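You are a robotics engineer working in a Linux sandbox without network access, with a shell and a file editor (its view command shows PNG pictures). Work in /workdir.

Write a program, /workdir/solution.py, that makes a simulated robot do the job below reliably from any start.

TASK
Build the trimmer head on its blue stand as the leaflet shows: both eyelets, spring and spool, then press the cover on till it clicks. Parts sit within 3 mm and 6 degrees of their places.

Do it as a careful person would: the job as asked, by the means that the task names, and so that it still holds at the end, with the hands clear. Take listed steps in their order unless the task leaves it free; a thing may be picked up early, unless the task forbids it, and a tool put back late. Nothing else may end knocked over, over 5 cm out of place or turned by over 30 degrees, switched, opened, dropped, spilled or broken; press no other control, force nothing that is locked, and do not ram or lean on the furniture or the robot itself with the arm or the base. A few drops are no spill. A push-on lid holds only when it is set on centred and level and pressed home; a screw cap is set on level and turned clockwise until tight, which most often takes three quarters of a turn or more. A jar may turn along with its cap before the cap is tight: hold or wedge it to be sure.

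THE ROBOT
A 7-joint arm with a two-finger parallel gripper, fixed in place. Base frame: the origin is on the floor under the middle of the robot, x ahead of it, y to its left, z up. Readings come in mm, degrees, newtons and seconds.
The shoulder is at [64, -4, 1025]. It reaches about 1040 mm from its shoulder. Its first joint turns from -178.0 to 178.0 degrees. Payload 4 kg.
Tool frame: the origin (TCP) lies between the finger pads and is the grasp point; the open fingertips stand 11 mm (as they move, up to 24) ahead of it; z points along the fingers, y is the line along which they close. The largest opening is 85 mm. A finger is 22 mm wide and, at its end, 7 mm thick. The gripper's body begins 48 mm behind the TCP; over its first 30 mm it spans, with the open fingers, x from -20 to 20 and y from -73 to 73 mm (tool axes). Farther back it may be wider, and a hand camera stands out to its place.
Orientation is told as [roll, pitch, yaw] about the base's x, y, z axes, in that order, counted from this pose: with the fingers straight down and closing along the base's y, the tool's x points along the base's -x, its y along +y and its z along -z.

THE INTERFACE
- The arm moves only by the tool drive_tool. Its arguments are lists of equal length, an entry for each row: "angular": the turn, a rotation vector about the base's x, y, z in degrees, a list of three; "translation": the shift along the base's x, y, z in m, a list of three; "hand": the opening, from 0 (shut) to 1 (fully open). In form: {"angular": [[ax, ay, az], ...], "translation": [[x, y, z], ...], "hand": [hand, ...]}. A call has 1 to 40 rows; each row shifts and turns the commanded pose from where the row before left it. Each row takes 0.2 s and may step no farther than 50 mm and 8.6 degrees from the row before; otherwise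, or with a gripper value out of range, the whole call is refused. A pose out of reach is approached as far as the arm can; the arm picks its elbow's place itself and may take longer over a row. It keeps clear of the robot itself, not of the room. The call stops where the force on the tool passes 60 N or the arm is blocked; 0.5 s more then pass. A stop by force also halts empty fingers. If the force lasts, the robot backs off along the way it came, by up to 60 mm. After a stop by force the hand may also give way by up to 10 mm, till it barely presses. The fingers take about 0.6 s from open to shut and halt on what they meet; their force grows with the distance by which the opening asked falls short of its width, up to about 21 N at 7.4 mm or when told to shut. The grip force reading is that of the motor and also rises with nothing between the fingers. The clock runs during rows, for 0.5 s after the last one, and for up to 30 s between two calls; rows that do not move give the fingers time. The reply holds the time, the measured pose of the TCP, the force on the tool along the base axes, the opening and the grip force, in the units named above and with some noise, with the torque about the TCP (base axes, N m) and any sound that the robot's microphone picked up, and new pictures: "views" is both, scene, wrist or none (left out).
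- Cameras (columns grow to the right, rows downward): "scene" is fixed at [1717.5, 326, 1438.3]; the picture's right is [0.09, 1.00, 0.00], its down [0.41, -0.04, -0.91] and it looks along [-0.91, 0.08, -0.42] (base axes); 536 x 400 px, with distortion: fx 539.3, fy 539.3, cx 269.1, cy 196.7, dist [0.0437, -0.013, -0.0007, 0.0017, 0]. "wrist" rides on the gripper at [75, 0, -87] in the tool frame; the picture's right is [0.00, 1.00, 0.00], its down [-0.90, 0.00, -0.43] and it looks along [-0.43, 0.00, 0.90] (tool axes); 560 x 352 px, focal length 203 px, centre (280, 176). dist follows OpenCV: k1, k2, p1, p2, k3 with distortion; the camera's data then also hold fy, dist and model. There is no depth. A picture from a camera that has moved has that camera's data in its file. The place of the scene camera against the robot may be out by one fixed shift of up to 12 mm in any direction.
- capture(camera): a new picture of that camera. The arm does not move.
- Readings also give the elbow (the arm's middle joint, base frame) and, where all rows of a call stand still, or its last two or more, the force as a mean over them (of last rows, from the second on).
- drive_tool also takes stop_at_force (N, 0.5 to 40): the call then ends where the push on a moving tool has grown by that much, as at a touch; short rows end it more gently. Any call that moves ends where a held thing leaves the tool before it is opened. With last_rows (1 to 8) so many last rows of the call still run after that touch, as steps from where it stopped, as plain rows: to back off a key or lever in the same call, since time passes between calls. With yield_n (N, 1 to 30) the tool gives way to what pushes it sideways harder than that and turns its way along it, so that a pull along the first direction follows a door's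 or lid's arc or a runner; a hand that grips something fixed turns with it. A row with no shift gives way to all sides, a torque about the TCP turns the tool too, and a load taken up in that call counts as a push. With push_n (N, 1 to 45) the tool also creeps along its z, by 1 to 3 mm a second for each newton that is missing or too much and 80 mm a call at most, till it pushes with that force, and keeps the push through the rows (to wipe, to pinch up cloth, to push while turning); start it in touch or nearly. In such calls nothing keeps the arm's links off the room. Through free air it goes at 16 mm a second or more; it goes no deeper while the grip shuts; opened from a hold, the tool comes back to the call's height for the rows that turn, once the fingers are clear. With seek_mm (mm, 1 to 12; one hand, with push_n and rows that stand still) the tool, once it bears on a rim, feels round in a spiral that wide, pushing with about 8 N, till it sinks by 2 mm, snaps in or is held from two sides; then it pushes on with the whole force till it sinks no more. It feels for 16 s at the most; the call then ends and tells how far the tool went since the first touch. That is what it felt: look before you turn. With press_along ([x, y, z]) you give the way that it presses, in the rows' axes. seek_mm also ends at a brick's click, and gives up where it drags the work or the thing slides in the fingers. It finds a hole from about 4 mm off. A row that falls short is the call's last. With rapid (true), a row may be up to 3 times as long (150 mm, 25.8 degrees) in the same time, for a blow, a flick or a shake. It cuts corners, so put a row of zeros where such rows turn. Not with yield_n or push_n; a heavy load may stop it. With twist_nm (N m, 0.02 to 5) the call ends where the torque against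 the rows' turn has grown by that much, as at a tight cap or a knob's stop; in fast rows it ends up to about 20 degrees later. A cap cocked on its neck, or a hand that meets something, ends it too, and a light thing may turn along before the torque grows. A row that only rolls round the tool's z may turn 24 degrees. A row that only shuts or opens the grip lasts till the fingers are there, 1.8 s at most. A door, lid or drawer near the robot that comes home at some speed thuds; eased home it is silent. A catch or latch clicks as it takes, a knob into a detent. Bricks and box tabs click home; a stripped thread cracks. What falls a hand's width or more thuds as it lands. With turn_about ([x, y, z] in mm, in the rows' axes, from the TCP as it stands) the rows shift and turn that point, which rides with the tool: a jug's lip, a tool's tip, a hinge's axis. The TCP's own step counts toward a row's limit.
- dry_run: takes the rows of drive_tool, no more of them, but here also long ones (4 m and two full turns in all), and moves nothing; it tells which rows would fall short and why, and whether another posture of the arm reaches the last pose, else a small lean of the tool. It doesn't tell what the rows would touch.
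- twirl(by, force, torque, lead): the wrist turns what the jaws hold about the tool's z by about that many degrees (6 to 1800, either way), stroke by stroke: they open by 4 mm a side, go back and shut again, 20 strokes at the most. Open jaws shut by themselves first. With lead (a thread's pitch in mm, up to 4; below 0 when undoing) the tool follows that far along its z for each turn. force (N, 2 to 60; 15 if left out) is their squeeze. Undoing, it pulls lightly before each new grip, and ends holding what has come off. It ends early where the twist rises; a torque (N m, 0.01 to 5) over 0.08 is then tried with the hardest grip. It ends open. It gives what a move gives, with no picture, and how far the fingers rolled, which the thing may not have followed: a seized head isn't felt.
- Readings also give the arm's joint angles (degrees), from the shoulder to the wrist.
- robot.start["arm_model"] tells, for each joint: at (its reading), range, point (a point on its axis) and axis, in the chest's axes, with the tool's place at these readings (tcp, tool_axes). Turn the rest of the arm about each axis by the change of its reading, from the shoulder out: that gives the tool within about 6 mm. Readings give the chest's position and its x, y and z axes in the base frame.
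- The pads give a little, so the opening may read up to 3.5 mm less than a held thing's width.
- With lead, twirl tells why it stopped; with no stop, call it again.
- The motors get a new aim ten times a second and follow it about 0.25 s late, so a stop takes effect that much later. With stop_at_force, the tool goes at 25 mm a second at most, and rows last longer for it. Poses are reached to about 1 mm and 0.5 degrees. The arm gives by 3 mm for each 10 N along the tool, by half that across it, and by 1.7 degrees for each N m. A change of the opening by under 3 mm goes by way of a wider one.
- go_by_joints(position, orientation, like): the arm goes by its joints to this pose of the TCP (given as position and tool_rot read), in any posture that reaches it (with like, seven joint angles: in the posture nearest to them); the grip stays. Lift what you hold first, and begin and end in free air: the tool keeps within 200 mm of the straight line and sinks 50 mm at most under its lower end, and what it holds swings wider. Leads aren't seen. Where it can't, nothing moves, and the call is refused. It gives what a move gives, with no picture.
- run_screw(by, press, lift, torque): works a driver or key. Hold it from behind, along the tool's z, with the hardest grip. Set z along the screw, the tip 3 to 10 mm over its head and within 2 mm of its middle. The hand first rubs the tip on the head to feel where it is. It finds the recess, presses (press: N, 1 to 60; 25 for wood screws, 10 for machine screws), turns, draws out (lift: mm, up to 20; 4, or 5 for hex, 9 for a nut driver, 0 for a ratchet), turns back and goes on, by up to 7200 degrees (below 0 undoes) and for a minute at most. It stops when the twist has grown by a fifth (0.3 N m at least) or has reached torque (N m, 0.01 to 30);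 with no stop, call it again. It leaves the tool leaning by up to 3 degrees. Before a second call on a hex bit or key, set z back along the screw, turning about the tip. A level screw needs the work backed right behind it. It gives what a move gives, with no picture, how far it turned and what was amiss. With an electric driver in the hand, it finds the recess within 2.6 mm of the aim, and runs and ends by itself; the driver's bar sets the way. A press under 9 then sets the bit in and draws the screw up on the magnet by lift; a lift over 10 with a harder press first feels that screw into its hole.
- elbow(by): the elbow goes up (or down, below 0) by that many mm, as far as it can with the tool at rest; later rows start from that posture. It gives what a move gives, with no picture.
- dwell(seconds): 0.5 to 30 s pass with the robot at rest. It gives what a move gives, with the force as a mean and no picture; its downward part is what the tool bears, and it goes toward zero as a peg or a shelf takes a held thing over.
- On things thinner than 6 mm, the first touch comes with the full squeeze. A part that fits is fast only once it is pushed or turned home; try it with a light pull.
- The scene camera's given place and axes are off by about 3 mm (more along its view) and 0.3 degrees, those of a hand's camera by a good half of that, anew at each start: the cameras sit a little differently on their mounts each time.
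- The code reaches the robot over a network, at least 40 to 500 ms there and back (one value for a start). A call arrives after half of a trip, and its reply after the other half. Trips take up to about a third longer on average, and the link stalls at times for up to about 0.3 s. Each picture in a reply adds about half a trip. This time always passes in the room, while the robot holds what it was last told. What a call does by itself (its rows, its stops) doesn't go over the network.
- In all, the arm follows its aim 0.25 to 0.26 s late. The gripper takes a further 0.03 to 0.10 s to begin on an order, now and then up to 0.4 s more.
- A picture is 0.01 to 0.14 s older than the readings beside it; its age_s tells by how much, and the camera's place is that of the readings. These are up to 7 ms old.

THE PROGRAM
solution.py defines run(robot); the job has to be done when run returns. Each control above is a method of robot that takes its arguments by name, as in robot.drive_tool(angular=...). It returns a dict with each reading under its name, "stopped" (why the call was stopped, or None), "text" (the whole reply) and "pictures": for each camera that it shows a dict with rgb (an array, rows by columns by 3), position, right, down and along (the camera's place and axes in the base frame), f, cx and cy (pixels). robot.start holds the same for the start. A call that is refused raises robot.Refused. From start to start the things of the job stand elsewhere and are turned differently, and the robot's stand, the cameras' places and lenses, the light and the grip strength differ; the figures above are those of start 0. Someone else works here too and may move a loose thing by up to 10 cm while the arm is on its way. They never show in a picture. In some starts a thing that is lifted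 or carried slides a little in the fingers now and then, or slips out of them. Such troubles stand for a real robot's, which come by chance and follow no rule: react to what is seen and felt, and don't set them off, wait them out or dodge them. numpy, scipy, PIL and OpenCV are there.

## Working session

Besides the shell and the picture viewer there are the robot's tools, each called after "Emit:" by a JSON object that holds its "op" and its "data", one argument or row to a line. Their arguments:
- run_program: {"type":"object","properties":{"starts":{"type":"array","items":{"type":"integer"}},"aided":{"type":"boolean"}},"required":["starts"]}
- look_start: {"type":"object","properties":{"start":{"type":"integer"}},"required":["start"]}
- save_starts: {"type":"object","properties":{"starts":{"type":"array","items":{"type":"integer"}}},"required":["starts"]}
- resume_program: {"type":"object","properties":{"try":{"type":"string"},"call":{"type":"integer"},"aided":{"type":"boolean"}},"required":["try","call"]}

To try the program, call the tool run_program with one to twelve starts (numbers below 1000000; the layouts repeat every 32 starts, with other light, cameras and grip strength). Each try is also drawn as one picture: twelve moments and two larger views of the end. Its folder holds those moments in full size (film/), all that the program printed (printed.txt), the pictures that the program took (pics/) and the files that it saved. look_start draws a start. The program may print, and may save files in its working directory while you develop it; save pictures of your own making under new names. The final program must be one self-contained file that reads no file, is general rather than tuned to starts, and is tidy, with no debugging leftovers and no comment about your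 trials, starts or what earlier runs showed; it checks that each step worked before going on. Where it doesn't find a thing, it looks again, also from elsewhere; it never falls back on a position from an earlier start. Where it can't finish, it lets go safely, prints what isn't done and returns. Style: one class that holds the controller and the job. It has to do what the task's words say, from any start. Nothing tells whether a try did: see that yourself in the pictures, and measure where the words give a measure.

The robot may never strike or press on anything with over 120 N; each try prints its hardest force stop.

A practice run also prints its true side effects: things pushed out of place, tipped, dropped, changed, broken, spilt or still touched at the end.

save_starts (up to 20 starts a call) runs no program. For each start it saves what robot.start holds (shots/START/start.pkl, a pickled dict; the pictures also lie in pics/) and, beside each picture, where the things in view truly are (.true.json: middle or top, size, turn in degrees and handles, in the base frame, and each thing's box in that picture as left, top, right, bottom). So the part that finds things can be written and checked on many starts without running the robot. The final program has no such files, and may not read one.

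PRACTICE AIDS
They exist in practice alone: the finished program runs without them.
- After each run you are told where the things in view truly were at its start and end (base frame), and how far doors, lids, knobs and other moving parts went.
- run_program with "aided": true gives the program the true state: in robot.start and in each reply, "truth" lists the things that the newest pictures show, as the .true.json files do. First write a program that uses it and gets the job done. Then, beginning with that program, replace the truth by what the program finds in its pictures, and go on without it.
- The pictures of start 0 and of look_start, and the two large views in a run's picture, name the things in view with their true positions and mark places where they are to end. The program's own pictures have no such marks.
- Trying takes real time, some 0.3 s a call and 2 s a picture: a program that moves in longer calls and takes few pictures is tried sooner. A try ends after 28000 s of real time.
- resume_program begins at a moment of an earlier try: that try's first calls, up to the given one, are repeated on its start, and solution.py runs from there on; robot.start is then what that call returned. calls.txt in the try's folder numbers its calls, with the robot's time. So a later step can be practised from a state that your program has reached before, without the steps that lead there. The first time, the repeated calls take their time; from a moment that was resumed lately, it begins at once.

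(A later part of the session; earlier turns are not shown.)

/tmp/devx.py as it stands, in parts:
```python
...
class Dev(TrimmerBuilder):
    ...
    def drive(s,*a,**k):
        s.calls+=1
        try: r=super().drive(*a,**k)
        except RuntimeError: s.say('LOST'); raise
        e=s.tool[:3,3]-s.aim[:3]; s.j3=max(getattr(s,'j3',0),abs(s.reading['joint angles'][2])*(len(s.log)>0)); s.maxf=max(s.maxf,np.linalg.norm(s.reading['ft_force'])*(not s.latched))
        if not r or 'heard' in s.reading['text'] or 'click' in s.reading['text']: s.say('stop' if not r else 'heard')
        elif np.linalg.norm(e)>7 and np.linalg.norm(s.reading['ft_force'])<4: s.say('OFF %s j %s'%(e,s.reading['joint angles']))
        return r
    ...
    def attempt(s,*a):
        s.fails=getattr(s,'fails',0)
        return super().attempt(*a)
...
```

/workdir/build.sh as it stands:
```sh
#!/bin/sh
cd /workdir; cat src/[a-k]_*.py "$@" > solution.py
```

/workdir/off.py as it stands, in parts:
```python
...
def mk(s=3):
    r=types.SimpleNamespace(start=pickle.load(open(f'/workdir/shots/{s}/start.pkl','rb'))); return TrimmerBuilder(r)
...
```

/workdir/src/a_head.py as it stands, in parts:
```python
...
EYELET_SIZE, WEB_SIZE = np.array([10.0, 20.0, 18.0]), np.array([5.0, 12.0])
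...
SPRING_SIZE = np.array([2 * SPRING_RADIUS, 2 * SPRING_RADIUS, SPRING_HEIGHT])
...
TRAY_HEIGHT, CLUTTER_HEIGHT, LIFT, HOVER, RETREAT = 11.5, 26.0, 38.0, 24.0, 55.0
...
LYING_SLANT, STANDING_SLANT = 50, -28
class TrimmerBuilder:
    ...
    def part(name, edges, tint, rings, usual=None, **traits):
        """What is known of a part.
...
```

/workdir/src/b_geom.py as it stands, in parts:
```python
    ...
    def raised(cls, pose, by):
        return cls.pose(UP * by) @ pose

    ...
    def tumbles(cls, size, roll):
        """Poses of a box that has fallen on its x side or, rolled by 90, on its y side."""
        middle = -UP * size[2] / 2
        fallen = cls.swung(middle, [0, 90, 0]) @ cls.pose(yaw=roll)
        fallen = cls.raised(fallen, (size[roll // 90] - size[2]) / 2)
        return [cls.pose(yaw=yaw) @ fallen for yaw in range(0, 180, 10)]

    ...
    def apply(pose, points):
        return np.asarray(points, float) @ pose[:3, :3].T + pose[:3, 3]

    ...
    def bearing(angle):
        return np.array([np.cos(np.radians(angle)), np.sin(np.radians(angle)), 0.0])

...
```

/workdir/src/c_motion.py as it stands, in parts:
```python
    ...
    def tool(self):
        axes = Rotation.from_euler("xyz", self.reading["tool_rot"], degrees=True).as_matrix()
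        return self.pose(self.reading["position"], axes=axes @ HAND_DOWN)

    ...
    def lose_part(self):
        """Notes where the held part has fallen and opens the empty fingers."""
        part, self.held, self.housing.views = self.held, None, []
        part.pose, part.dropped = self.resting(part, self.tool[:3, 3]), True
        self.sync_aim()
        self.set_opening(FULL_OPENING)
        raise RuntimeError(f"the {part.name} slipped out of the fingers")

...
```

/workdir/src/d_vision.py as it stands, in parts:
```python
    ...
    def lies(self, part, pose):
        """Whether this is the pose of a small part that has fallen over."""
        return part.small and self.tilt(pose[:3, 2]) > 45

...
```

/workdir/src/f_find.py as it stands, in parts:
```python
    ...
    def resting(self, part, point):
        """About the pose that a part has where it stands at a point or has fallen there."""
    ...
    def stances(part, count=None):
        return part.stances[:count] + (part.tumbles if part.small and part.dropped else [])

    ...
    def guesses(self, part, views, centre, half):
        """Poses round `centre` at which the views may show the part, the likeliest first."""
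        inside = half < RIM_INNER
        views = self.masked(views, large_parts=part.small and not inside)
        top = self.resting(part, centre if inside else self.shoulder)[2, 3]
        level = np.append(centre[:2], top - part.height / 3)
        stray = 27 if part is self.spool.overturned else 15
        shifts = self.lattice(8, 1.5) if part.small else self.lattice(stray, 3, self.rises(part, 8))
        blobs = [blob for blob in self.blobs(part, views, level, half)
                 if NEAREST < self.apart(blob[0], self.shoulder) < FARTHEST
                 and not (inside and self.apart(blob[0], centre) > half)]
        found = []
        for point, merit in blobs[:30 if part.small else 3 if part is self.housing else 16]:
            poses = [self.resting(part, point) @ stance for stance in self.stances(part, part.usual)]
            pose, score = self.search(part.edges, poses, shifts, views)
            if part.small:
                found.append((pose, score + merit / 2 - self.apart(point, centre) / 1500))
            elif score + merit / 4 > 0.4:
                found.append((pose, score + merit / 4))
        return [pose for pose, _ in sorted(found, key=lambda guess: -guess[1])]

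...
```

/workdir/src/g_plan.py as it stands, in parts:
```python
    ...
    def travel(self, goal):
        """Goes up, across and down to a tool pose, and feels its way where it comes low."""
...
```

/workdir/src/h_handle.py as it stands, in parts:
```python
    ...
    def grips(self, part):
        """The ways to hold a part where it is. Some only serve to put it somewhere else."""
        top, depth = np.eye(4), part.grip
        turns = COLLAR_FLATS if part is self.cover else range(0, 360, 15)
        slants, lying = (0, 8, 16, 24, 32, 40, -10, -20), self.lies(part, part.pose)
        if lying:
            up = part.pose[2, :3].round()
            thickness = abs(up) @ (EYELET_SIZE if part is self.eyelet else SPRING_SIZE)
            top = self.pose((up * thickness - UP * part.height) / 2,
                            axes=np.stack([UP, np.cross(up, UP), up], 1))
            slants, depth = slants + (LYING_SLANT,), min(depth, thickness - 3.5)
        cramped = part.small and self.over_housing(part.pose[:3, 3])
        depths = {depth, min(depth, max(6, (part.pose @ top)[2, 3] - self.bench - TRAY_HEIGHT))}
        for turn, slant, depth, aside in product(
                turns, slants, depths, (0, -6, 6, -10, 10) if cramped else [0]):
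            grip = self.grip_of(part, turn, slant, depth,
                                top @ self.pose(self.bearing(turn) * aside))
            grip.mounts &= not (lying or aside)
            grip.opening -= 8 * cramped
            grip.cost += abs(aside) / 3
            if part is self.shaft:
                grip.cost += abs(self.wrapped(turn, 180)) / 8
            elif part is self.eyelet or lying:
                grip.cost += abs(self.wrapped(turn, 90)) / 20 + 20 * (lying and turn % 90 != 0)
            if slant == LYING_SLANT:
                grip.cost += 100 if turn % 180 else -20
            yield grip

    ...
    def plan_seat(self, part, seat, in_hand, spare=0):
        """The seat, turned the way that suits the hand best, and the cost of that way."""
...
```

```bash
cd /workdir; sed -n 268,322p src/h_handle.py; cat off.py; cat src/exp8.py; cat src/exp7.py; cat t19.py; cat chk.py; cat crop.py; cat tr.sh sb.sh
```

```text
        if part is self.spool and self.tilt(lying.pose[:3, :3] @ lying.up) > 152:
            self.topple(lying)
            raise RuntimeError("the spool stood on its knob")
        spot, opening = self.free_spot(lying), round(lying.width + 22)
        start, end = self.plan_turn(lying, spot, opening)
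        self.set_opening(opening)
        self.travel(start @ back)
        self.settle(start @ back, 0.8)
        if self.shift(start[:3, 2] * RETREAT, step=3, stop_at_force=6):
            self.set_opening(0)
        if abs(self.width - lying.width) > 8:
            self.set_opening(opening)
            self.shift(-start[:3, 2] * RETREAT, step=5)
            raise RuntimeError(f"the fingers did not close on the overturned {part.name}")
        self.lift(lying)
        self.travel(self.raised(end, LIFT))
        self.lower(LIFT + 25, 3, step=2)
        self.shift(self.bearing(self.heading(end[:3, 2])) * -18 - UP * 15, step=2, stop_at_force=7)
        self.held, lying.pose, part.pose = None, None, self.resting(part, spot)
        self.set_opening(opening)
        self.shift(-end[:3, 2] * RETREAT, step=3)
        self.drive(self.overhead(self.aim, self.aim[2] + 60), step=10)

    def least_room(self, housing):
        """The least room that the hand would have at the seats, were the housing at this pose."""
        jobs = [(self.spool, self.spool.seats[0], product(range(0, 360, 45), [0]))]
        if not self.eyelet.mounted:
            jobs += [(self.eyelet, seat, product((90, 270), (0, 8, 16, -10)))
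                     for seat in self.eyelet.seats]

        def room(part, seat, way):
            tool = housing @ seat @ self.grip_of(part, *way, part.grip).tool
            return self.seat_room(part, tool, SPARE + 2)
        return min(max(room(part, seat, way) for way in ways) for part, seat, ways in jobs)

    def plan_slide(self):
        """The shift of the stand, over bare bench, that gives the hand the most room."""
        pose = self.housing.pose
        views = self.masked(self.look_round(pose[:3, 3], (-70, 70), (-70, 70), 280))
        points = self.apply(pose, self.lattice(150, 3, [-RIM_HEIGHT]))
        edge, seen = self.tint_at(views, "edge", points)

        def under(shift, margin):
            local = self.apply(np.linalg.inv(pose), points - shift)
            return (abs(local[:, :2]) < BASE_SIZE[:2] / 2 + margin).all(1)
        taken = ((edge > 0.3) | (seen == 0)) & ~under(0, 10)

        def merit(shift):
            in_the_way = (taken & (under(shift, 6) | under(shift / 2, 6))).sum()
            room = self.least_room(self.pose(shift) @ pose)
            return min(room, 16) - in_the_way / 3 - np.linalg.norm(shift) / 15
        shifts = [self.bearing(way) * far for way in range(0, 360, 20) for far in (20, 31, 42)]
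        return max([np.zeros(3)] + [shift for shift in shifts
                                    if np.linalg.norm(self.slid + shift) < 43], key=merit)

import pickle,glob,types,numpy as np,cv2,time
src=''.join(open(f).read() for f in sorted(glob.glob('/workdir/src/[a-k]_*.py')))
exec(compile(src,'core','exec'))
np.set_printoptions(precision=2,suppress=True,linewidth=170)
def mk(s=3):
    r=types.SimpleNamespace(start=pickle.load(open(f'/workdir/shots/{s}/start.pkl','rb'))); return TrimmerBuilder(r)
def load(b,f):
    L=pickle.load(open(f,'rb'))
    for l in L:
        if l['pic']['rgb'].ndim<3: l['pic']['rgb']=cv2.imdecode(l['pic']['rgb'],1)
    for l in L: l['v']=b.view_of(l['pic'],l['tool'],l['w'])
    return L
def draw(b,model,pose,view,half=40,out=400,col=(0,255,0)):
    u,v=b.project(view,pose[:3,3]); s=out/(2*half); M=np.array([[s,0,out/2-u*s],[0,s,out/2-v*s]])
    im=cv2.warpAffine(np.clip(view.image[...,::-1],0,255).astype('u1'),M,(out,out),flags=cv2.INTER_CUBIC)
    _,px,_=b.outline(model,pose,view)
    for p in px[b.in_clear(view,px)]@M[:,:2].T+M[:,2]: cv2.circle(im,tuple(np.round(p).astype(int).tolist()),1,col,-1)
    return im

# practice only: resumed after a drop; stand the spool upright again
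def build(s):
    s.attempt(s.calibrate); s.eyelet.mounted=True; p=s.spool; p.handled=True
    def back():
        s.fetch(p,p.seats[0]); s.set_down(s.picked_at); print('Upright',p.name)
    s.attempt(back)
Dev.build=build
MAXFAIL=3
_init=Dev.__init__
def init(s,robot):
    if 'arm_model' not in robot.start: raise SystemError(str(list(robot.start)))
    _init(s,robot)
Dev.__init__=init

# practice only: drop the spool beside the housing's rim, then stand it upright again
def drop(s,p,off):
    seat,_=s.plan_seat(p,p.seats[0],s.in_hand)
    goal=s.raised(s.housing.pose@seat,p.entry+HOVER)@np.linalg.inv(s.in_hand)
    way=s.bearing(s.heading(s.tool[:3,3]-goal[:3,3]))
    s.travel(s.pose(way*off)@goal); s.p('DROP',p.name,off)
    s.opening=85.; s.drive(rest=4); s.lose_part()
def build(s):
    s.attempt(s.calibrate); s.eyelet.mounted=True; p=s.spool
    for off in (40,44,37,42,None):
        s.fails=0
        s.attempt(s.fetch,p,p.seats[0]); print('Held')
        if off is None: return s.set_down(s.picked_at)
        try: drop(s,p,off)
        except RuntimeError as e: s.p('x',e); s.let_go()
        s.survey()
        T=[t for l in s.log[-6:] for t in l['truth'] if p.name in t['name']]
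        s.p('TRUE',T[-1:] and (T[-1]['centre'],T[-1]['tilt'])); print('Tilt',T and T[-1]['tilt'])
Dev.build=build
MAXFAIL=3
from off import *
import sys
b=mk(); D=pickle.load(open('small.pkl','rb'))
def setup(d):
    b.camera_fix=d['fix']; b.bench=d['bench']; b.board=d['board']
    for n in('housing','spool','cover'): getattr(b,n).pose=d['poses'].get(n)
    return [b.view_of(dict(l['pic'],rgb=cv2.imdecode(l['pic']['rgb'],1)),l['tool'],l['w']) for l in d['g']]
if __name__=='__main__':
    O=[]
    for d in D:
        V=b.masked(setup(d)); c=np.append(b.middle()[:2],b.bench+16); pts=c+b.lattice(450,2); side=round(len(pts)**.5); M={}
        for v in V:
            p=v.tints['pale']; v.tints['hat']=cv2.morphologyEx(p,cv2.MORPH_TOPHAT,np.ones((15,15)))
        for t in('shiny','pale','hat'):
            a,seen=b.tint_at(V,t,pts); M[t]=np.float16(a).reshape(side,side)
        M['seen']=np.uint8(seen).reshape(side,side); O.append((d['f'],c,M,d['T']))
    pickle.dump(O,open('/tmp/maps.pkl','wb'))
import sys,glob,json,cv2,numpy as np
# chk.py run start:x,y ...  -> housing before the spool, before the cover, and at the end
run=sys.argv[1]; cols=[]
for a in sys.argv[2:]:
    st,xy=a.split(':'); P=np.array([*map(float,xy.split(',')),875.]); C=[]
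    for f in sorted(glob.glob(f'runs/{run}_start{st}/pics/*_wrist.json')):
        c=json.load(open(f)); d=P-c['position']; z=d@c['along']
        if np.hypot(*d[:2])>110 or not 110<-d[2]<200: continue
        u,v=280+c['f']*(d@c['right'])/z,176+c['f']*(d@c['down'])/z
        s=250/(140*c['f']/z); im=cv2.warpAffine(cv2.imread(f[:-4]+'png'),np.array([[s,0,125-u*s],[0,s,125-v*s]]),(250,250),flags=cv2.INTER_CUBIC)
        b,g,r=np.moveaxis(im[45:205,45:205].astype(float),2,0); m=np.maximum(np.maximum(r,g),b)+15
        red=((r-np.maximum(g,b))/m>.45)&((g-b)/m<.12); yel=(np.minimum(r,g)-b)/m>.35
        dark=(m<75).mean()
        C.append((f.split('/')[-1][:3],im,red.mean(),yel.mean(),np.hypot(*d[:2]),-d[2]))
    top=[c for c in C if c[4]<45 and c[5]<160]
    a=[c for c in top if c[2]>.45][-1]; later=[c for c in top if c[0]>a[0] and c[3]<.25]
    col=[a,later[-1] if later else a,C[-1]]
    cols.append(np.vstack([cv2.putText(c[1].copy(),f'{st}/{c[0]}',(3,14),0,.5,(0,255,0),1) for c in col]))
cv2.imwrite('v/a.png',np.hstack(cols))
import sys,glob,json,cv2,numpy as np
# crop.py run_start x,y,z half_mm maxdist [first last] -> crops round a point from all wrist pictures that show it
P=np.array([*map(float,sys.argv[2].split(','))]); half=float(sys.argv[3]); md=float(sys.argv[4]); lo,hi=map(int,sys.argv[5:7]) if len(sys.argv)>5 else (0,9999); C=[]
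for f in sorted(glob.glob(f'runs/{sys.argv[1]}/pics/*_wrist.json')):
    k=int(f.split('/')[-1].split('_')[0]); c=json.load(open(f)); d=P-c['position']; z=d@c['along']
    if z<20 or np.linalg.norm(d)>md or not lo<=k<=hi: continue
    u,v=280+c['f']*(d@c['right'])/z,176+c['f']*(d@c['down'])/z
    if not(5<u<555 and 5<v<290): continue
    s=100/(half*c['f']/z); im=cv2.warpAffine(cv2.imread(f[:-4]+'png'),np.array([[s,0,100-u*s],[0,s,100-v*s]]),(200,200),flags=cv2.INTER_CUBIC)
    C.append(cv2.putText(im,f'{k} {np.hypot(*d[:2]):.0f}/{-d[2]:.0f}',(3,14),0,.45,(0,255,0),1))
print(len(C)); C=C[:28]; C+=[C[0]*0]*(-len(C)%7)
cv2.imwrite('v/a.png',np.vstack([np.hstack(C[i:i+7]) for i in range(0,len(C),7)]))
#!/bin/bash
# tr.sh run_start from to  (picture numbers)
awk -v a=${2:--9} -v b=${3:-9999} '{ if (match($0,/#-?[0-9]+/)) n=substr($0,RSTART+1,RLENGTH-1)+0; if (n>=a && n<=b) print }' runs/$1/trace.txt | grep -v " search " | sed 's/\[ */[/g; s/  */ /g; s/stopped in row \([0-9]*\): the force on the tool changed.*/touch r\1/; s/^ //' | cut -c1-${W:-150}
#!/bin/bash
# sb.sh run_start N : N lines before each setback and M after
grep -v " last \| tabs \| look_round\| survey$\|seated" runs/$1/trace.txt | grep -B${2:-5} -A${3:-3} "^Setback\|^While" | sed 's/\[ */[/g; s/  */ /g; s/stopped in row \([0-9]*\): the force on the tool changed.*/touch r\1/; s/^ //; s/: the held thing.*//' | cut -c1-${W:-140}
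```

```bash
cd /workdir; python - <<'E'
import re
p='src/h_handle.py'; s=open(p).read()
s=s.replace('''        top, depth = np.eye(4), part.grip
''','''        top, deepest = np.eye(4), part.grip
''').replace('''            slants, depth = slants + (LYING_SLANT,), min(depth, thickness - 3.5)
''','''            slants, deepest = slants + (LYING_SLANT,), min(deepest, thickness - 3.5)
''').replace('''        depths = {depth, min(depth, max(6, (part.pose @ top)[2, 3] - self.bench - TRAY_HEIGHT))}
''','''        over_tray = (part.pose @ top)[2, 3] - self.bench - TRAY_HEIGHT
        depths = {deepest, min(deepest, max(6, over_tray))}
''')
open(p,'w').write(s)
p='src/f_find.py'; s=open(p).read()
s=s.replace('''            poses = [self.resting(part, point) @ stance for stance in self.stances(part, part.usual)]
''','''            upright = self.resting(part, point)
            poses = [upright @ stance for stance in self.stances(part, part.usual)]
''')
open(p,'w').write(s)
E
awk 'length>100{print FILENAME": "FNR}' src/[a-k]_*.py
cat > src/exp9.py <<'E'

# practice only: let the first eyelet and the spring fall on the way, then go on with the job
_insert=Dev.insert
def insert(s,p,seat):
    s.left=getattr(s,'left',dict(eyelet=1,spring=1))
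    if s.left.get(p.name):
        s.left[p.name]-=1
        g=np.random.default_rng(int(abs(s.housing.pose[:2,3]).sum()*10)+len(p.name)+(p is s.spring))
        st,_=s.plan_seat(p,seat,s.in_hand)
        goal=s.raised(s.housing.pose@st,p.entry+HOVER)@np.linalg.inv(s.in_hand)
        mode=g.choice(MODES)
        if mode=='in':
            at=s.housing.pose[:3,3]+s.bearing(g.uniform(0,360))*g.uniform(15,38)
            s.travel(s.pose(((at-(goal@s.in_hand)[:3,3])*[1,1,0]))@goal)
        elif mode=='way':
            a,b=s.tool[:3,3],goal[:3,3]; s.travel(s.pose((a-b)*[1,1,0]*g.uniform(.3,.9))@goal)
        elif mode=='seat': s.travel(goal)
        s.p('DROP',p.name,mode); print('Drop',p.name,mode)
        s.opening=85.; s.drive(rest=4); s.lose_part()
    _insert(s,p,seat)
Dev.insert=insert
def build(s):
    for a in((s.calibrate,),(s.mount,s.eyelet),(s.mount,s.spring)):
        s.fails=0
        if not s.attempt(*a): break
        print('Done: x')
Dev.build=build
MODES=['in','way','way','lift']
MAXFAIL=4
E
cat src/dev.py src/exp9.py > /tmp/devx.py; ./build.sh /tmp/devx.py; python -c "import solution"; cat > t20.py <<'E'
from off import *
b=mk(); b.bench=800.
for p,size in((b.eyelet,EYELET_SIZE),(b.spring,SPRING_SIZE)):
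    for k in range(0,len(p.tumbles),18):
        pose=b.resting(p,np.array([500,0,0.]))@p.tumbles[k]
        c=b.apply(pose,np.array(list(product((-.5,.5),(-.5,.5),(0,-1))))*size)
        print(p.name,k,c.min(0),c.max(0),b.lies(p,pose))
        p.pose=pose
        for g in b.grips(p):
            if g.cost<0: t=pose@g.tool; print('  ',g.slant,g.width,g.depth,g.cost,g.mounts,t[:3,3],t[:3,2],t[:3,1])
E
python t20.py
```

```text
eyelet 0 [491. -10. 802.] [509.  10. 812.] True
   50 20.0 6.5 -15.0 False [519.05   0.   828.65] [-0.77  0.   -0.64] [0. 1. 0.]
   50 20.0 6 -15.0 False [519.05   0.   829.15] [-0.77  0.   -0.64] [0. 1. 0.]
   50 20.000000000000004 6.5 -15.0 False [480.95   0.   828.65] [ 0.77 -0.   -0.64] [-0. -1. -0.]
   50 20.000000000000004 6 -15.0 False [480.95   0.   829.15] [ 0.77 -0.   -0.64] [-0. -1. -0.]
eyelet 18 [491.  -5. 802.] [509.   5. 822.] True
   50 10.0 10.5 -15.0 False [519.23   0.   834.8 ] [-0.77 -0.   -0.64] [ 0.  1. -0.]
   50 10.0 11 -15.0 False [519.23   0.   834.3 ] [-0.77 -0.   -0.64] [ 0.  1. -0.]
   50 10.000000000000002 10.5 -15.0 False [480.77   0.   834.8 ] [ 0.77 -0.   -0.64] [-0. -1.  0.]
   50 10.000000000000002 11 -15.0 False [480.77   0.   834.3 ] [ 0.77 -0.   -0.64] [-0. -1.  0.]
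spring 0 [489.  -10.7 802. ] [511.   10.7 823.4] True
   50 21.4 16 -15.0 False [519.     0.   830.51] [-0.77  0.   -0.64] [0. 1. 0.]
   50 21.4 11.900000000000091 -15.0 False [519.     0.   834.61] [-0.77  0.   -0.64] [0. 1. 0.]
   50 21.4 16 -15.0 False [481.     0.   830.51] [ 0.77 -0.   -0.64] [-0. -1. -0.]
   50 21.4 11.900000000000091 -15.0 False [481.     0.   834.61] [ 0.77 -0.   -0.64] [-0. -1. -0.]
```

Emit:
{"op": "run_program", "data": {
  "starts": [3,5,8,11,14,20],
  "aided": true
}}

```text
start 3: the program ran to its end; ended at 780 s after 474 calls; force stops 0; side effects: none; picture: runs/039_start3/film.png
truly, at the start (base frame, mm): trimmer head stand middle [525.0, 367.0, 846.0], turned 140.0 degrees; line eyelet middle [896.0, 126.0, 809.0], turned -55.0 degrees; line eyelet middle [689.0, 329.0, 809.0], turned -79.0 degrees; feed spring middle [560.0, 191.0, 815.0], turned -136.0 degrees; line spool middle [701.0, 215.0, 835.0], turned 44.0 degrees; head cover middle [750.0, 29.0, 821.0], turned -112.0 degrees
truly, at the end (base frame, mm): trimmer head stand middle [525.0, 367.0, 846.0], turned 140.0 degrees; line eyelet middle [485.0, 400.0, 873.0], turned -40.0 degrees; line eyelet middle [565.0, 333.0, 873.0], turned 140.0 degrees; feed spring middle [526.0, 369.0, 856.0], turned 1.0 degrees; line spool middle [701.0, 215.0, 835.0], turned 44.0 degrees; head cover middle [750.0, 29.0, 821.0], turned -112.0 degrees; file handle middle [749.0, 451.0, 814.0], turned -48.0 degrees; filing kit lid middle [763.0, 406.0, 826.0], turned to -0.0 degrees (shut 0.0, open 120.0); filing kit pack middle [764.0, 406.0, 808.0], turned -47.0 degrees; round file middle [800.0, 430.0, 812.0], turned 133.0 degrees; round file middle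 [806.0, 435.0, 812.0], turned 133.0 degrees; flat file middle [816.0, 436.0, 817.0], turned -47.0 degrees; trimmer head leaflet middle [252.0, 603.0, 933.0], turned -45.0 degrees; depth gauge middle [802.0, 358.0, 805.0], turned -45.0 degrees; left guide roller middle [815.0, 386.0, 809.0], turned to -36000.0 degrees (shut -36000.0, open 36000.0); roller guide middle [825.0, 376.0, 808.0], turned -47.0 degrees
truly, parts that move: filing kit lid turns from 0 (shut) to 120 (open) degrees: -0 at the start, -0 to -0 on the way, -0 at the end; left guide roller turns from -36000 (shut) to 36000 (open) degrees: -36000 at the start, -36000 to -36000 on the way, -36000 at the end; right guide roller turns from -36000 (shut) to 36000 (open) degrees: -36000 at the start, -36000 to -36000 on the way, -36000 at the end
Drop eyelet way Setback: the eyelet slipped out of the fingers. Drop spring way Setback: the spring slipped out of the fingers. done 3 calls 474 pics 98 real 806 j3 56 F 2

start 5: the program ran to its end; ended at 987 s after 598 calls; force stops 0; side effects: none; picture: runs/039_start5/film.png
truly, at the start (base frame, mm): trimmer head stand middle [561.0, 307.0, 846.0], turned 138.0 degrees; line eyelet middle [703.0, 256.0, 809.0], turned -141.0 degrees; line eyelet middle [617.0, 207.0, 809.0], turned -173.0 degrees; feed spring middle [921.0, 48.0, 811.0], turned -66.0 degrees; line spool middle [722.0, 115.0, 835.0], turned -77.0 degrees; head cover middle [815.0, -6.0, 823.0], turned -35.0 degrees; trimmer head leaflet middle [301.0, 525.0, 933.0], turned -42.0 degrees
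truly, at the end (base frame, mm): trimmer head stand middle [524.0, 277.0, 846.0], turned 137.0 degrees; line eyelet middle [562.0, 241.0, 873.0], turned 137.0 degrees; line eyelet middle [486.0, 313.0, 873.0], turned 137.0 degrees; feed spring middle [795.0, 151.0, 811.0], turned 49.0 degrees; line spool middle [722.0, 115.0, 835.0], turned -77.0 degrees; head cover middle [815.0, -6.0, 823.0], turned -35.0 degrees; left guide roller middle [853.0, 280.0, 809.0], turned to -36000.0 degrees (shut -36000.0, open 36000.0); roller guide middle [862.0, 270.0, 808.0], turned -48.0 degrees; flat file middle [853.0, 330.0, 817.0], turned -48.0 degrees; filing kit lid middle [801.0, 300.0, 826.0], turned to -0.0 degrees (shut 0.0, open 120.0); round file middle [837.0, 324.0, 812.0], turned 132.0 degrees; round file middle [843.0, 329.0, 812.0], turned 132.0 degrees; depth gauge middle [839.0, 252.0, 805.0], turned -45.0 degrees; filing kit pack middle [801.0, 300.0, 808.0], turned -47.0 degrees; file handle middle [786.0, 345.0, 814.0], turned -48.0 degrees; flange nut middle [909.0, 131.0, 804.0], turned -45.0 degrees
truly, parts that move: filing kit lid turns from 0 (shut) to 120 (open) degrees: -0 at the start, -0 to -0 on the way, -0 at the end; left guide roller turns from -36000 (shut) to 36000 (open) degrees: -36000 at the start, -36000 to -36000 on the way, -36000 at the end; right guide roller turns from -36000 (shut) to 36000 (open) degrees: -36000 at the start, -36000 to -36000 on the way, -36000 at the end; case front flap turns from 0 (shut) to 90 (open) degrees: 90.2 at the start, 90.2 to 90.2 on the way, 90.2 at the end
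GAVE UP
Drop eyelet way Setback: the eyelet slipped out of the fingers. Setback: the fingers met something beside the eyelet. Drop spring way Setback: the spring slipped out of the fingers. Setback: the fingers met something beside the spring. Setback: the fingers met something beside the spring. Setback: the fingers met something beside the spring. Setback: the fingers met something beside the spring. done 2 calls 595 pics 146 real 1046 j3 48 F 15

start 8: the program ran to its end; ended at 551 s after 278 calls; force stops 0; side effects: none; picture: runs/039_start8/film.png
truly, at the start (base frame, mm): trimmer head stand middle [440.0, 422.0, 846.0], turned 135.0 degrees; line eyelet middle [646.0, 199.0, 813.0], turned 118.0 degrees; line eyelet middle [342.0, 378.0, 809.0], turned -115.0 degrees; feed spring middle [615.0, 73.0, 815.0], turned -23.0 degrees; line spool middle [578.0, 228.0, 835.0], turned -39.0 degrees; head cover middle [749.0, -10.0, 818.0], turned -52.0 degrees; trimmer head leaflet middle [170.0, 612.0, 933.0], turned -48.0 degrees; blue head parts tray middle [627.0, 158.0, 810.0], turned -39.0 degrees; filing kit lid middle [693.0, 406.0, 826.0], turned to -0.0 degrees (shut 0.0, open 120.0); file handle middle [678.0, 450.0, 814.0], turned -48.0 degrees
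truly, at the end (base frame, mm): trimmer head stand middle [440.0, 422.0, 846.0], turned 135.0 degrees; line eyelet middle [589.0, 389.0, 810.0], turned -118.0 degrees; line eyelet middle [342.0, 378.0, 809.0], turned -115.0 degrees; feed spring middle [615.0, 73.0, 815.0], turned -23.0 degrees; line spool middle [578.0, 228.0, 835.0], turned -39.0 degrees; head cover middle [749.0, -10.0, 818.0], turned -52.0 degrees; filing kit lid middle [693.0, 406.0, 826.0], turned to -0.0 degrees (shut 0.0, open 120.0); file handle middle [679.0, 451.0, 814.0], turned -48.0 degrees; filing kit pack middle [693.0, 406.0, 808.0], turned -48.0 degrees; round file middle [730.0, 430.0, 812.0], turned 132.0 degrees; round file middle [735.0, 435.0, 812.0], turned 132.0 degrees; depth gauge middle [732.0, 358.0, 805.0], turned -46.0 degrees; flat file middle [745.0, 436.0, 817.0], turned -48.0 degrees; left guide roller middle [745.0, 386.0, 809.0], turned to -36000.0 degrees (shut -36000.0, open 36000.0); roller guide middle [754.0, 375.0, 808.0], turned -48.0 degrees; right guide roller middle [764.0, 365.0, 809.0], turned to -36000.0 degrees (shut -36000.0, open 36000.0)
truly, parts that move: filing kit lid turns from 0 (shut) to 120 (open) degrees: -0 at the start, -0 to -0 on the way, -0 at the end; left guide roller turns from -36000 (shut) to 36000 (open) degrees: -36000 at the start, -36000 to -36000 on the way, -36000 at the end; right guide roller turns from -36000 (shut) to 36000 (open) degrees: -36000 at the start, -36000 to -36000 on the way, -36000 at the end
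GAVE UP
Drop eyelet way Setback: the eyelet slipped out of the fingers. Setback: the eyelet is no longer where it was. Setback: the eyelet is no longer where it was. Setback: the fingers met something beside the eyelet. Setback: the fingers met something beside the eyelet. done 1 calls 277 pics 85 real 579 j3 58 F 11

start 11: the program ran to its end; ended at 794 s after 454 calls; force stops 0; side effects: none; picture: runs/039_start11/film.png
truly, at the start (base frame, mm): trimmer head stand middle [530.0, 426.0, 846.0], turned -127.0 degrees; line eyelet middle [561.0, 248.0, 809.0], turned 24.0 degrees; line eyelet middle [652.0, 340.0, 809.0], turned -62.0 degrees; feed spring middle [616.0, 317.0, 811.0], turned 45.0 degrees; line spool middle [731.0, 218.0, 835.0], turned -134.0 degrees; head cover middle [807.0, 118.0, 823.0], turned -26.0 degrees; trimmer head leaflet middle [292.0, 644.0, 933.0], turned -47.0 degrees
truly, at the end (base frame, mm): trimmer head stand middle [495.0, 380.0, 846.0], turned -127.0 degrees; line eyelet middle [526.0, 421.0, 873.0], turned -127.0 degrees; line eyelet middle [641.0, 259.0, 814.0], turned 90.0 degrees; feed spring middle [616.0, 317.0, 811.0], turned 45.0 degrees; line spool middle [732.0, 217.0, 835.0], turned -134.0 degrees; head cover middle [808.0, 117.0, 823.0], turned -26.0 degrees; blue head parts tray middle [746.0, 201.0, 810.0], turned -45.0 degrees; filing kit lid middle [798.0, 441.0, 826.0], turned to -0.0 degrees (shut 0.0, open 120.0); filing kit pack middle [799.0, 442.0, 808.0], turned -47.0 degrees; file handle middle [784.0, 486.0, 814.0], turned -48.0 degrees; depth gauge middle [838.0, 393.0, 805.0], turned -45.0 degrees; left guide roller middle [851.0, 421.0, 809.0], turned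 to -36000.0 degrees (shut -36000.0, open 36000.0); round file middle [835.0, 465.0, 812.0], turned 133.0 degrees; roller guide middle [860.0, 411.0, 808.0], turned -47.0 degrees; right guide roller middle [870.0, 401.0, 809.0], turned to -36000.0 degrees (shut -36000.0, open 36000.0); round file middle [841.0, 471.0, 812.0], turned 133.0 degrees
truly, parts that move: filing kit lid turns from 0 (shut) to 120 (open) degrees: -0 at the start, -0 to -0 on the way, -0 at the end; left guide roller turns from -36000 (shut) to 36000 (open) degrees: -36000 at the start, -36000 to -36000 on the way, -36000 at the end; right guide roller turns from -36000 (shut) to 36000 (open) degrees: -36000 at the start, -36000 to -36000 on the way, -36000 at the end
GAVE UP
Drop eyelet lift Setback: the eyelet slipped out of the fingers. Setback: the eyelet is not in sight. Setback: cannot reshape array of size 1 into shape (47,47). Setback: the eyelet is no longer where it was. Setback: the eyelet is no longer where it was. done 1 calls 452 pics 129 real 871 j3 70 F 3

start 14: the program ran to its end; ended at 1040 s after 499 calls; force stops 0; side effects: none; picture: runs/039_start14/film.png
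truly, at the start (base frame, mm): trimmer head stand middle [510.0, 237.0, 846.0], turned -38.0 degrees; line eyelet middle [662.0, 218.0, 809.0], turned 101.0 degrees; line eyelet middle [599.0, -23.0, 809.0], turned 74.0 degrees; feed spring middle [623.0, 187.0, 811.0], turned -95.0 degrees; line spool middle [710.0, 84.0, 835.0], turned 83.0 degrees; head cover middle [860.0, 42.0, 820.0], turned -44.0 degrees; blue head parts tray middle [721.0, 25.0, 810.0], turned -45.0 degrees; filing kit lid middle [763.0, 264.0, 826.0], turned to -0.0 degrees (shut 0.0, open 120.0); file handle middle [749.0, 309.0, 814.0], turned -48.0 degrees; filing kit pack middle [764.0, 265.0, 808.0], turned -47.0 degrees; depth gauge middle [803.0, 216.0, 805.0], turned -45.0 degrees; round file middle [800.0, 289.0, 812.0], turned 133.0 degrees; left guide roller middle [815.0, 244.0, 809.0], turned to -36000.0 degrees (shut -36000.0, open 36000.0); round file middle [806.0, 294.0, 812.0], turned 133.0 degrees; roller guide middle [825.0, 234.0, 808.0], turned -47.0 degrees; flat file middle [816.0, 295.0, 817.0], turned -47.0 degrees
truly, at the end (base frame, mm): trimmer head stand middle [502.0, 287.0, 846.0], turned -39.0 degrees; line eyelet middle [543.0, 253.0, 873.0], turned 141.0 degrees; line eyelet middle [462.0, 319.0, 873.0], turned 141.0 degrees; feed spring middle [503.0, 285.0, 856.0], turned -8.0 degrees; line spool middle [710.0, 84.0, 835.0], turned 83.0 degrees; head cover middle [860.0, 42.0, 820.0], turned -44.0 degrees; file handle middle [749.0, 309.0, 814.0], turned -48.0 degrees; filing kit lid middle [763.0, 264.0, 826.0], turned to -0.0 degrees (shut 0.0, open 120.0); filing kit pack middle [764.0, 265.0, 808.0], turned -47.0 degrees; round file middle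 [800.0, 289.0, 812.0], turned 133.0 degrees; round file middle [806.0, 294.0, 812.0], turned 133.0 degrees; depth gauge middle [803.0, 216.0, 805.0], turned -45.0 degrees; flat file middle [816.0, 295.0, 817.0], turned -47.0 degrees; left guide roller middle [815.0, 244.0, 809.0], turned to -36000.0 degrees (shut -36000.0, open 36000.0); roller guide middle [825.0, 234.0, 808.0], turned -47.0 degrees; right guide roller middle [834.0, 224.0, 809.0], turned to -36000.0 degrees (shut -36000.0, open 36000.0)
truly, parts that move: filing kit lid turns from 0 (shut) to 120 (open) degrees: -0 at the start, -0 to -0 on the way, -0 at the end; left guide roller turns from -36000 (shut) to 36000 (open) degrees: -36000 at the start, -36000 to -36000 on the way, -36000 at the end; right guide roller turns from -36000 (shut) to 36000 (open) degrees: -36000 at the start, -36000 to -36000 on the way, -36000 at the end
Drop eyelet lift Setback: the eyelet slipped out of the fingers. Drop spring lift Setback: the spring slipped out of the fingers. done 3 calls 498 pics 111 real 1003 j3 50 F 10

start 20: the program ran to its end; ended at 544 s after 324 calls; force stops 0; side effects: none; picture: runs/039_start20/film.png
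truly, at the start (base frame, mm): trimmer head stand middle [514.0, 305.0, 846.0], turned -114.0 degrees; line eyelet middle [726.0, 25.0, 813.0], turned -109.0 degrees; line eyelet middle [759.0, -22.0, 813.0], turned 65.0 degrees; feed spring middle [640.0, 2.0, 811.0], turned -98.0 degrees; line spool middle [677.0, 159.0, 835.0], turned -134.0 degrees; head cover middle [870.0, 28.0, 821.0], turned 44.0 degrees; blue head parts tray middle [719.0, 96.0, 810.0], turned -45.0 degrees
truly, at the end (base frame, mm): trimmer head stand middle [445.0, 309.0, 846.0], turned -115.0 degrees; line eyelet middle [467.0, 356.0, 873.0], turned 64.0 degrees; line eyelet middle [424.0, 262.0, 873.0], turned 65.0 degrees; feed spring middle [445.0, 310.0, 856.0], turned -92.0 degrees; line spool middle [677.0, 159.0, 835.0], turned -134.0 degrees; head cover middle [870.0, 28.0, 821.0], turned 44.0 degrees; filing kit lid middle [763.0, 335.0, 826.0], turned to -0.0 degrees (shut 0.0, open 120.0); file handle middle [749.0, 380.0, 814.0], turned -48.0 degrees; filing kit pack middle [764.0, 335.0, 808.0], turned -47.0 degrees; blue head parts tray middle [719.0, 96.0, 810.0], turned -45.0 degrees; depth gauge middle [802.0, 287.0, 805.0], turned -45.0 degrees; round file middle [800.0, 359.0, 812.0], turned 133.0 degrees; left guide roller middle [815.0, 315.0, 809.0], turned to -36000.0 degrees (shut -36000.0, open 36000.0); flat file middle [816.0, 365.0, 817.0], turned -47.0 degrees; roller guide middle [825.0, 305.0, 808.0], turned -47.0 degrees; right guide roller middle [834.0, 295.0, 809.0], turned to -36000.0 degrees (shut -36000.0, open 36000.0)
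truly, parts that move: filing kit lid turns from 0 (shut) to 120 (open) degrees: -0 at the start, -0 to -0 on the way, -0 at the end; left guide roller turns from -36000 (shut) to 36000 (open) degrees: -36000 at the start, -36000 to -36000 on the way, -36000 at the end; right guide roller turns from -36000 (shut) to 36000 (open) degrees: -36000 at the start, -36000 to -36000 on the way, -36000 at the end
Drop eyelet in Setback: the eyelet slipped out of the fingers. Drop spring in Setback: the spring slipped out of the fingers. done 3 calls 323 pics 77 real 629 j3 44 F 2
```

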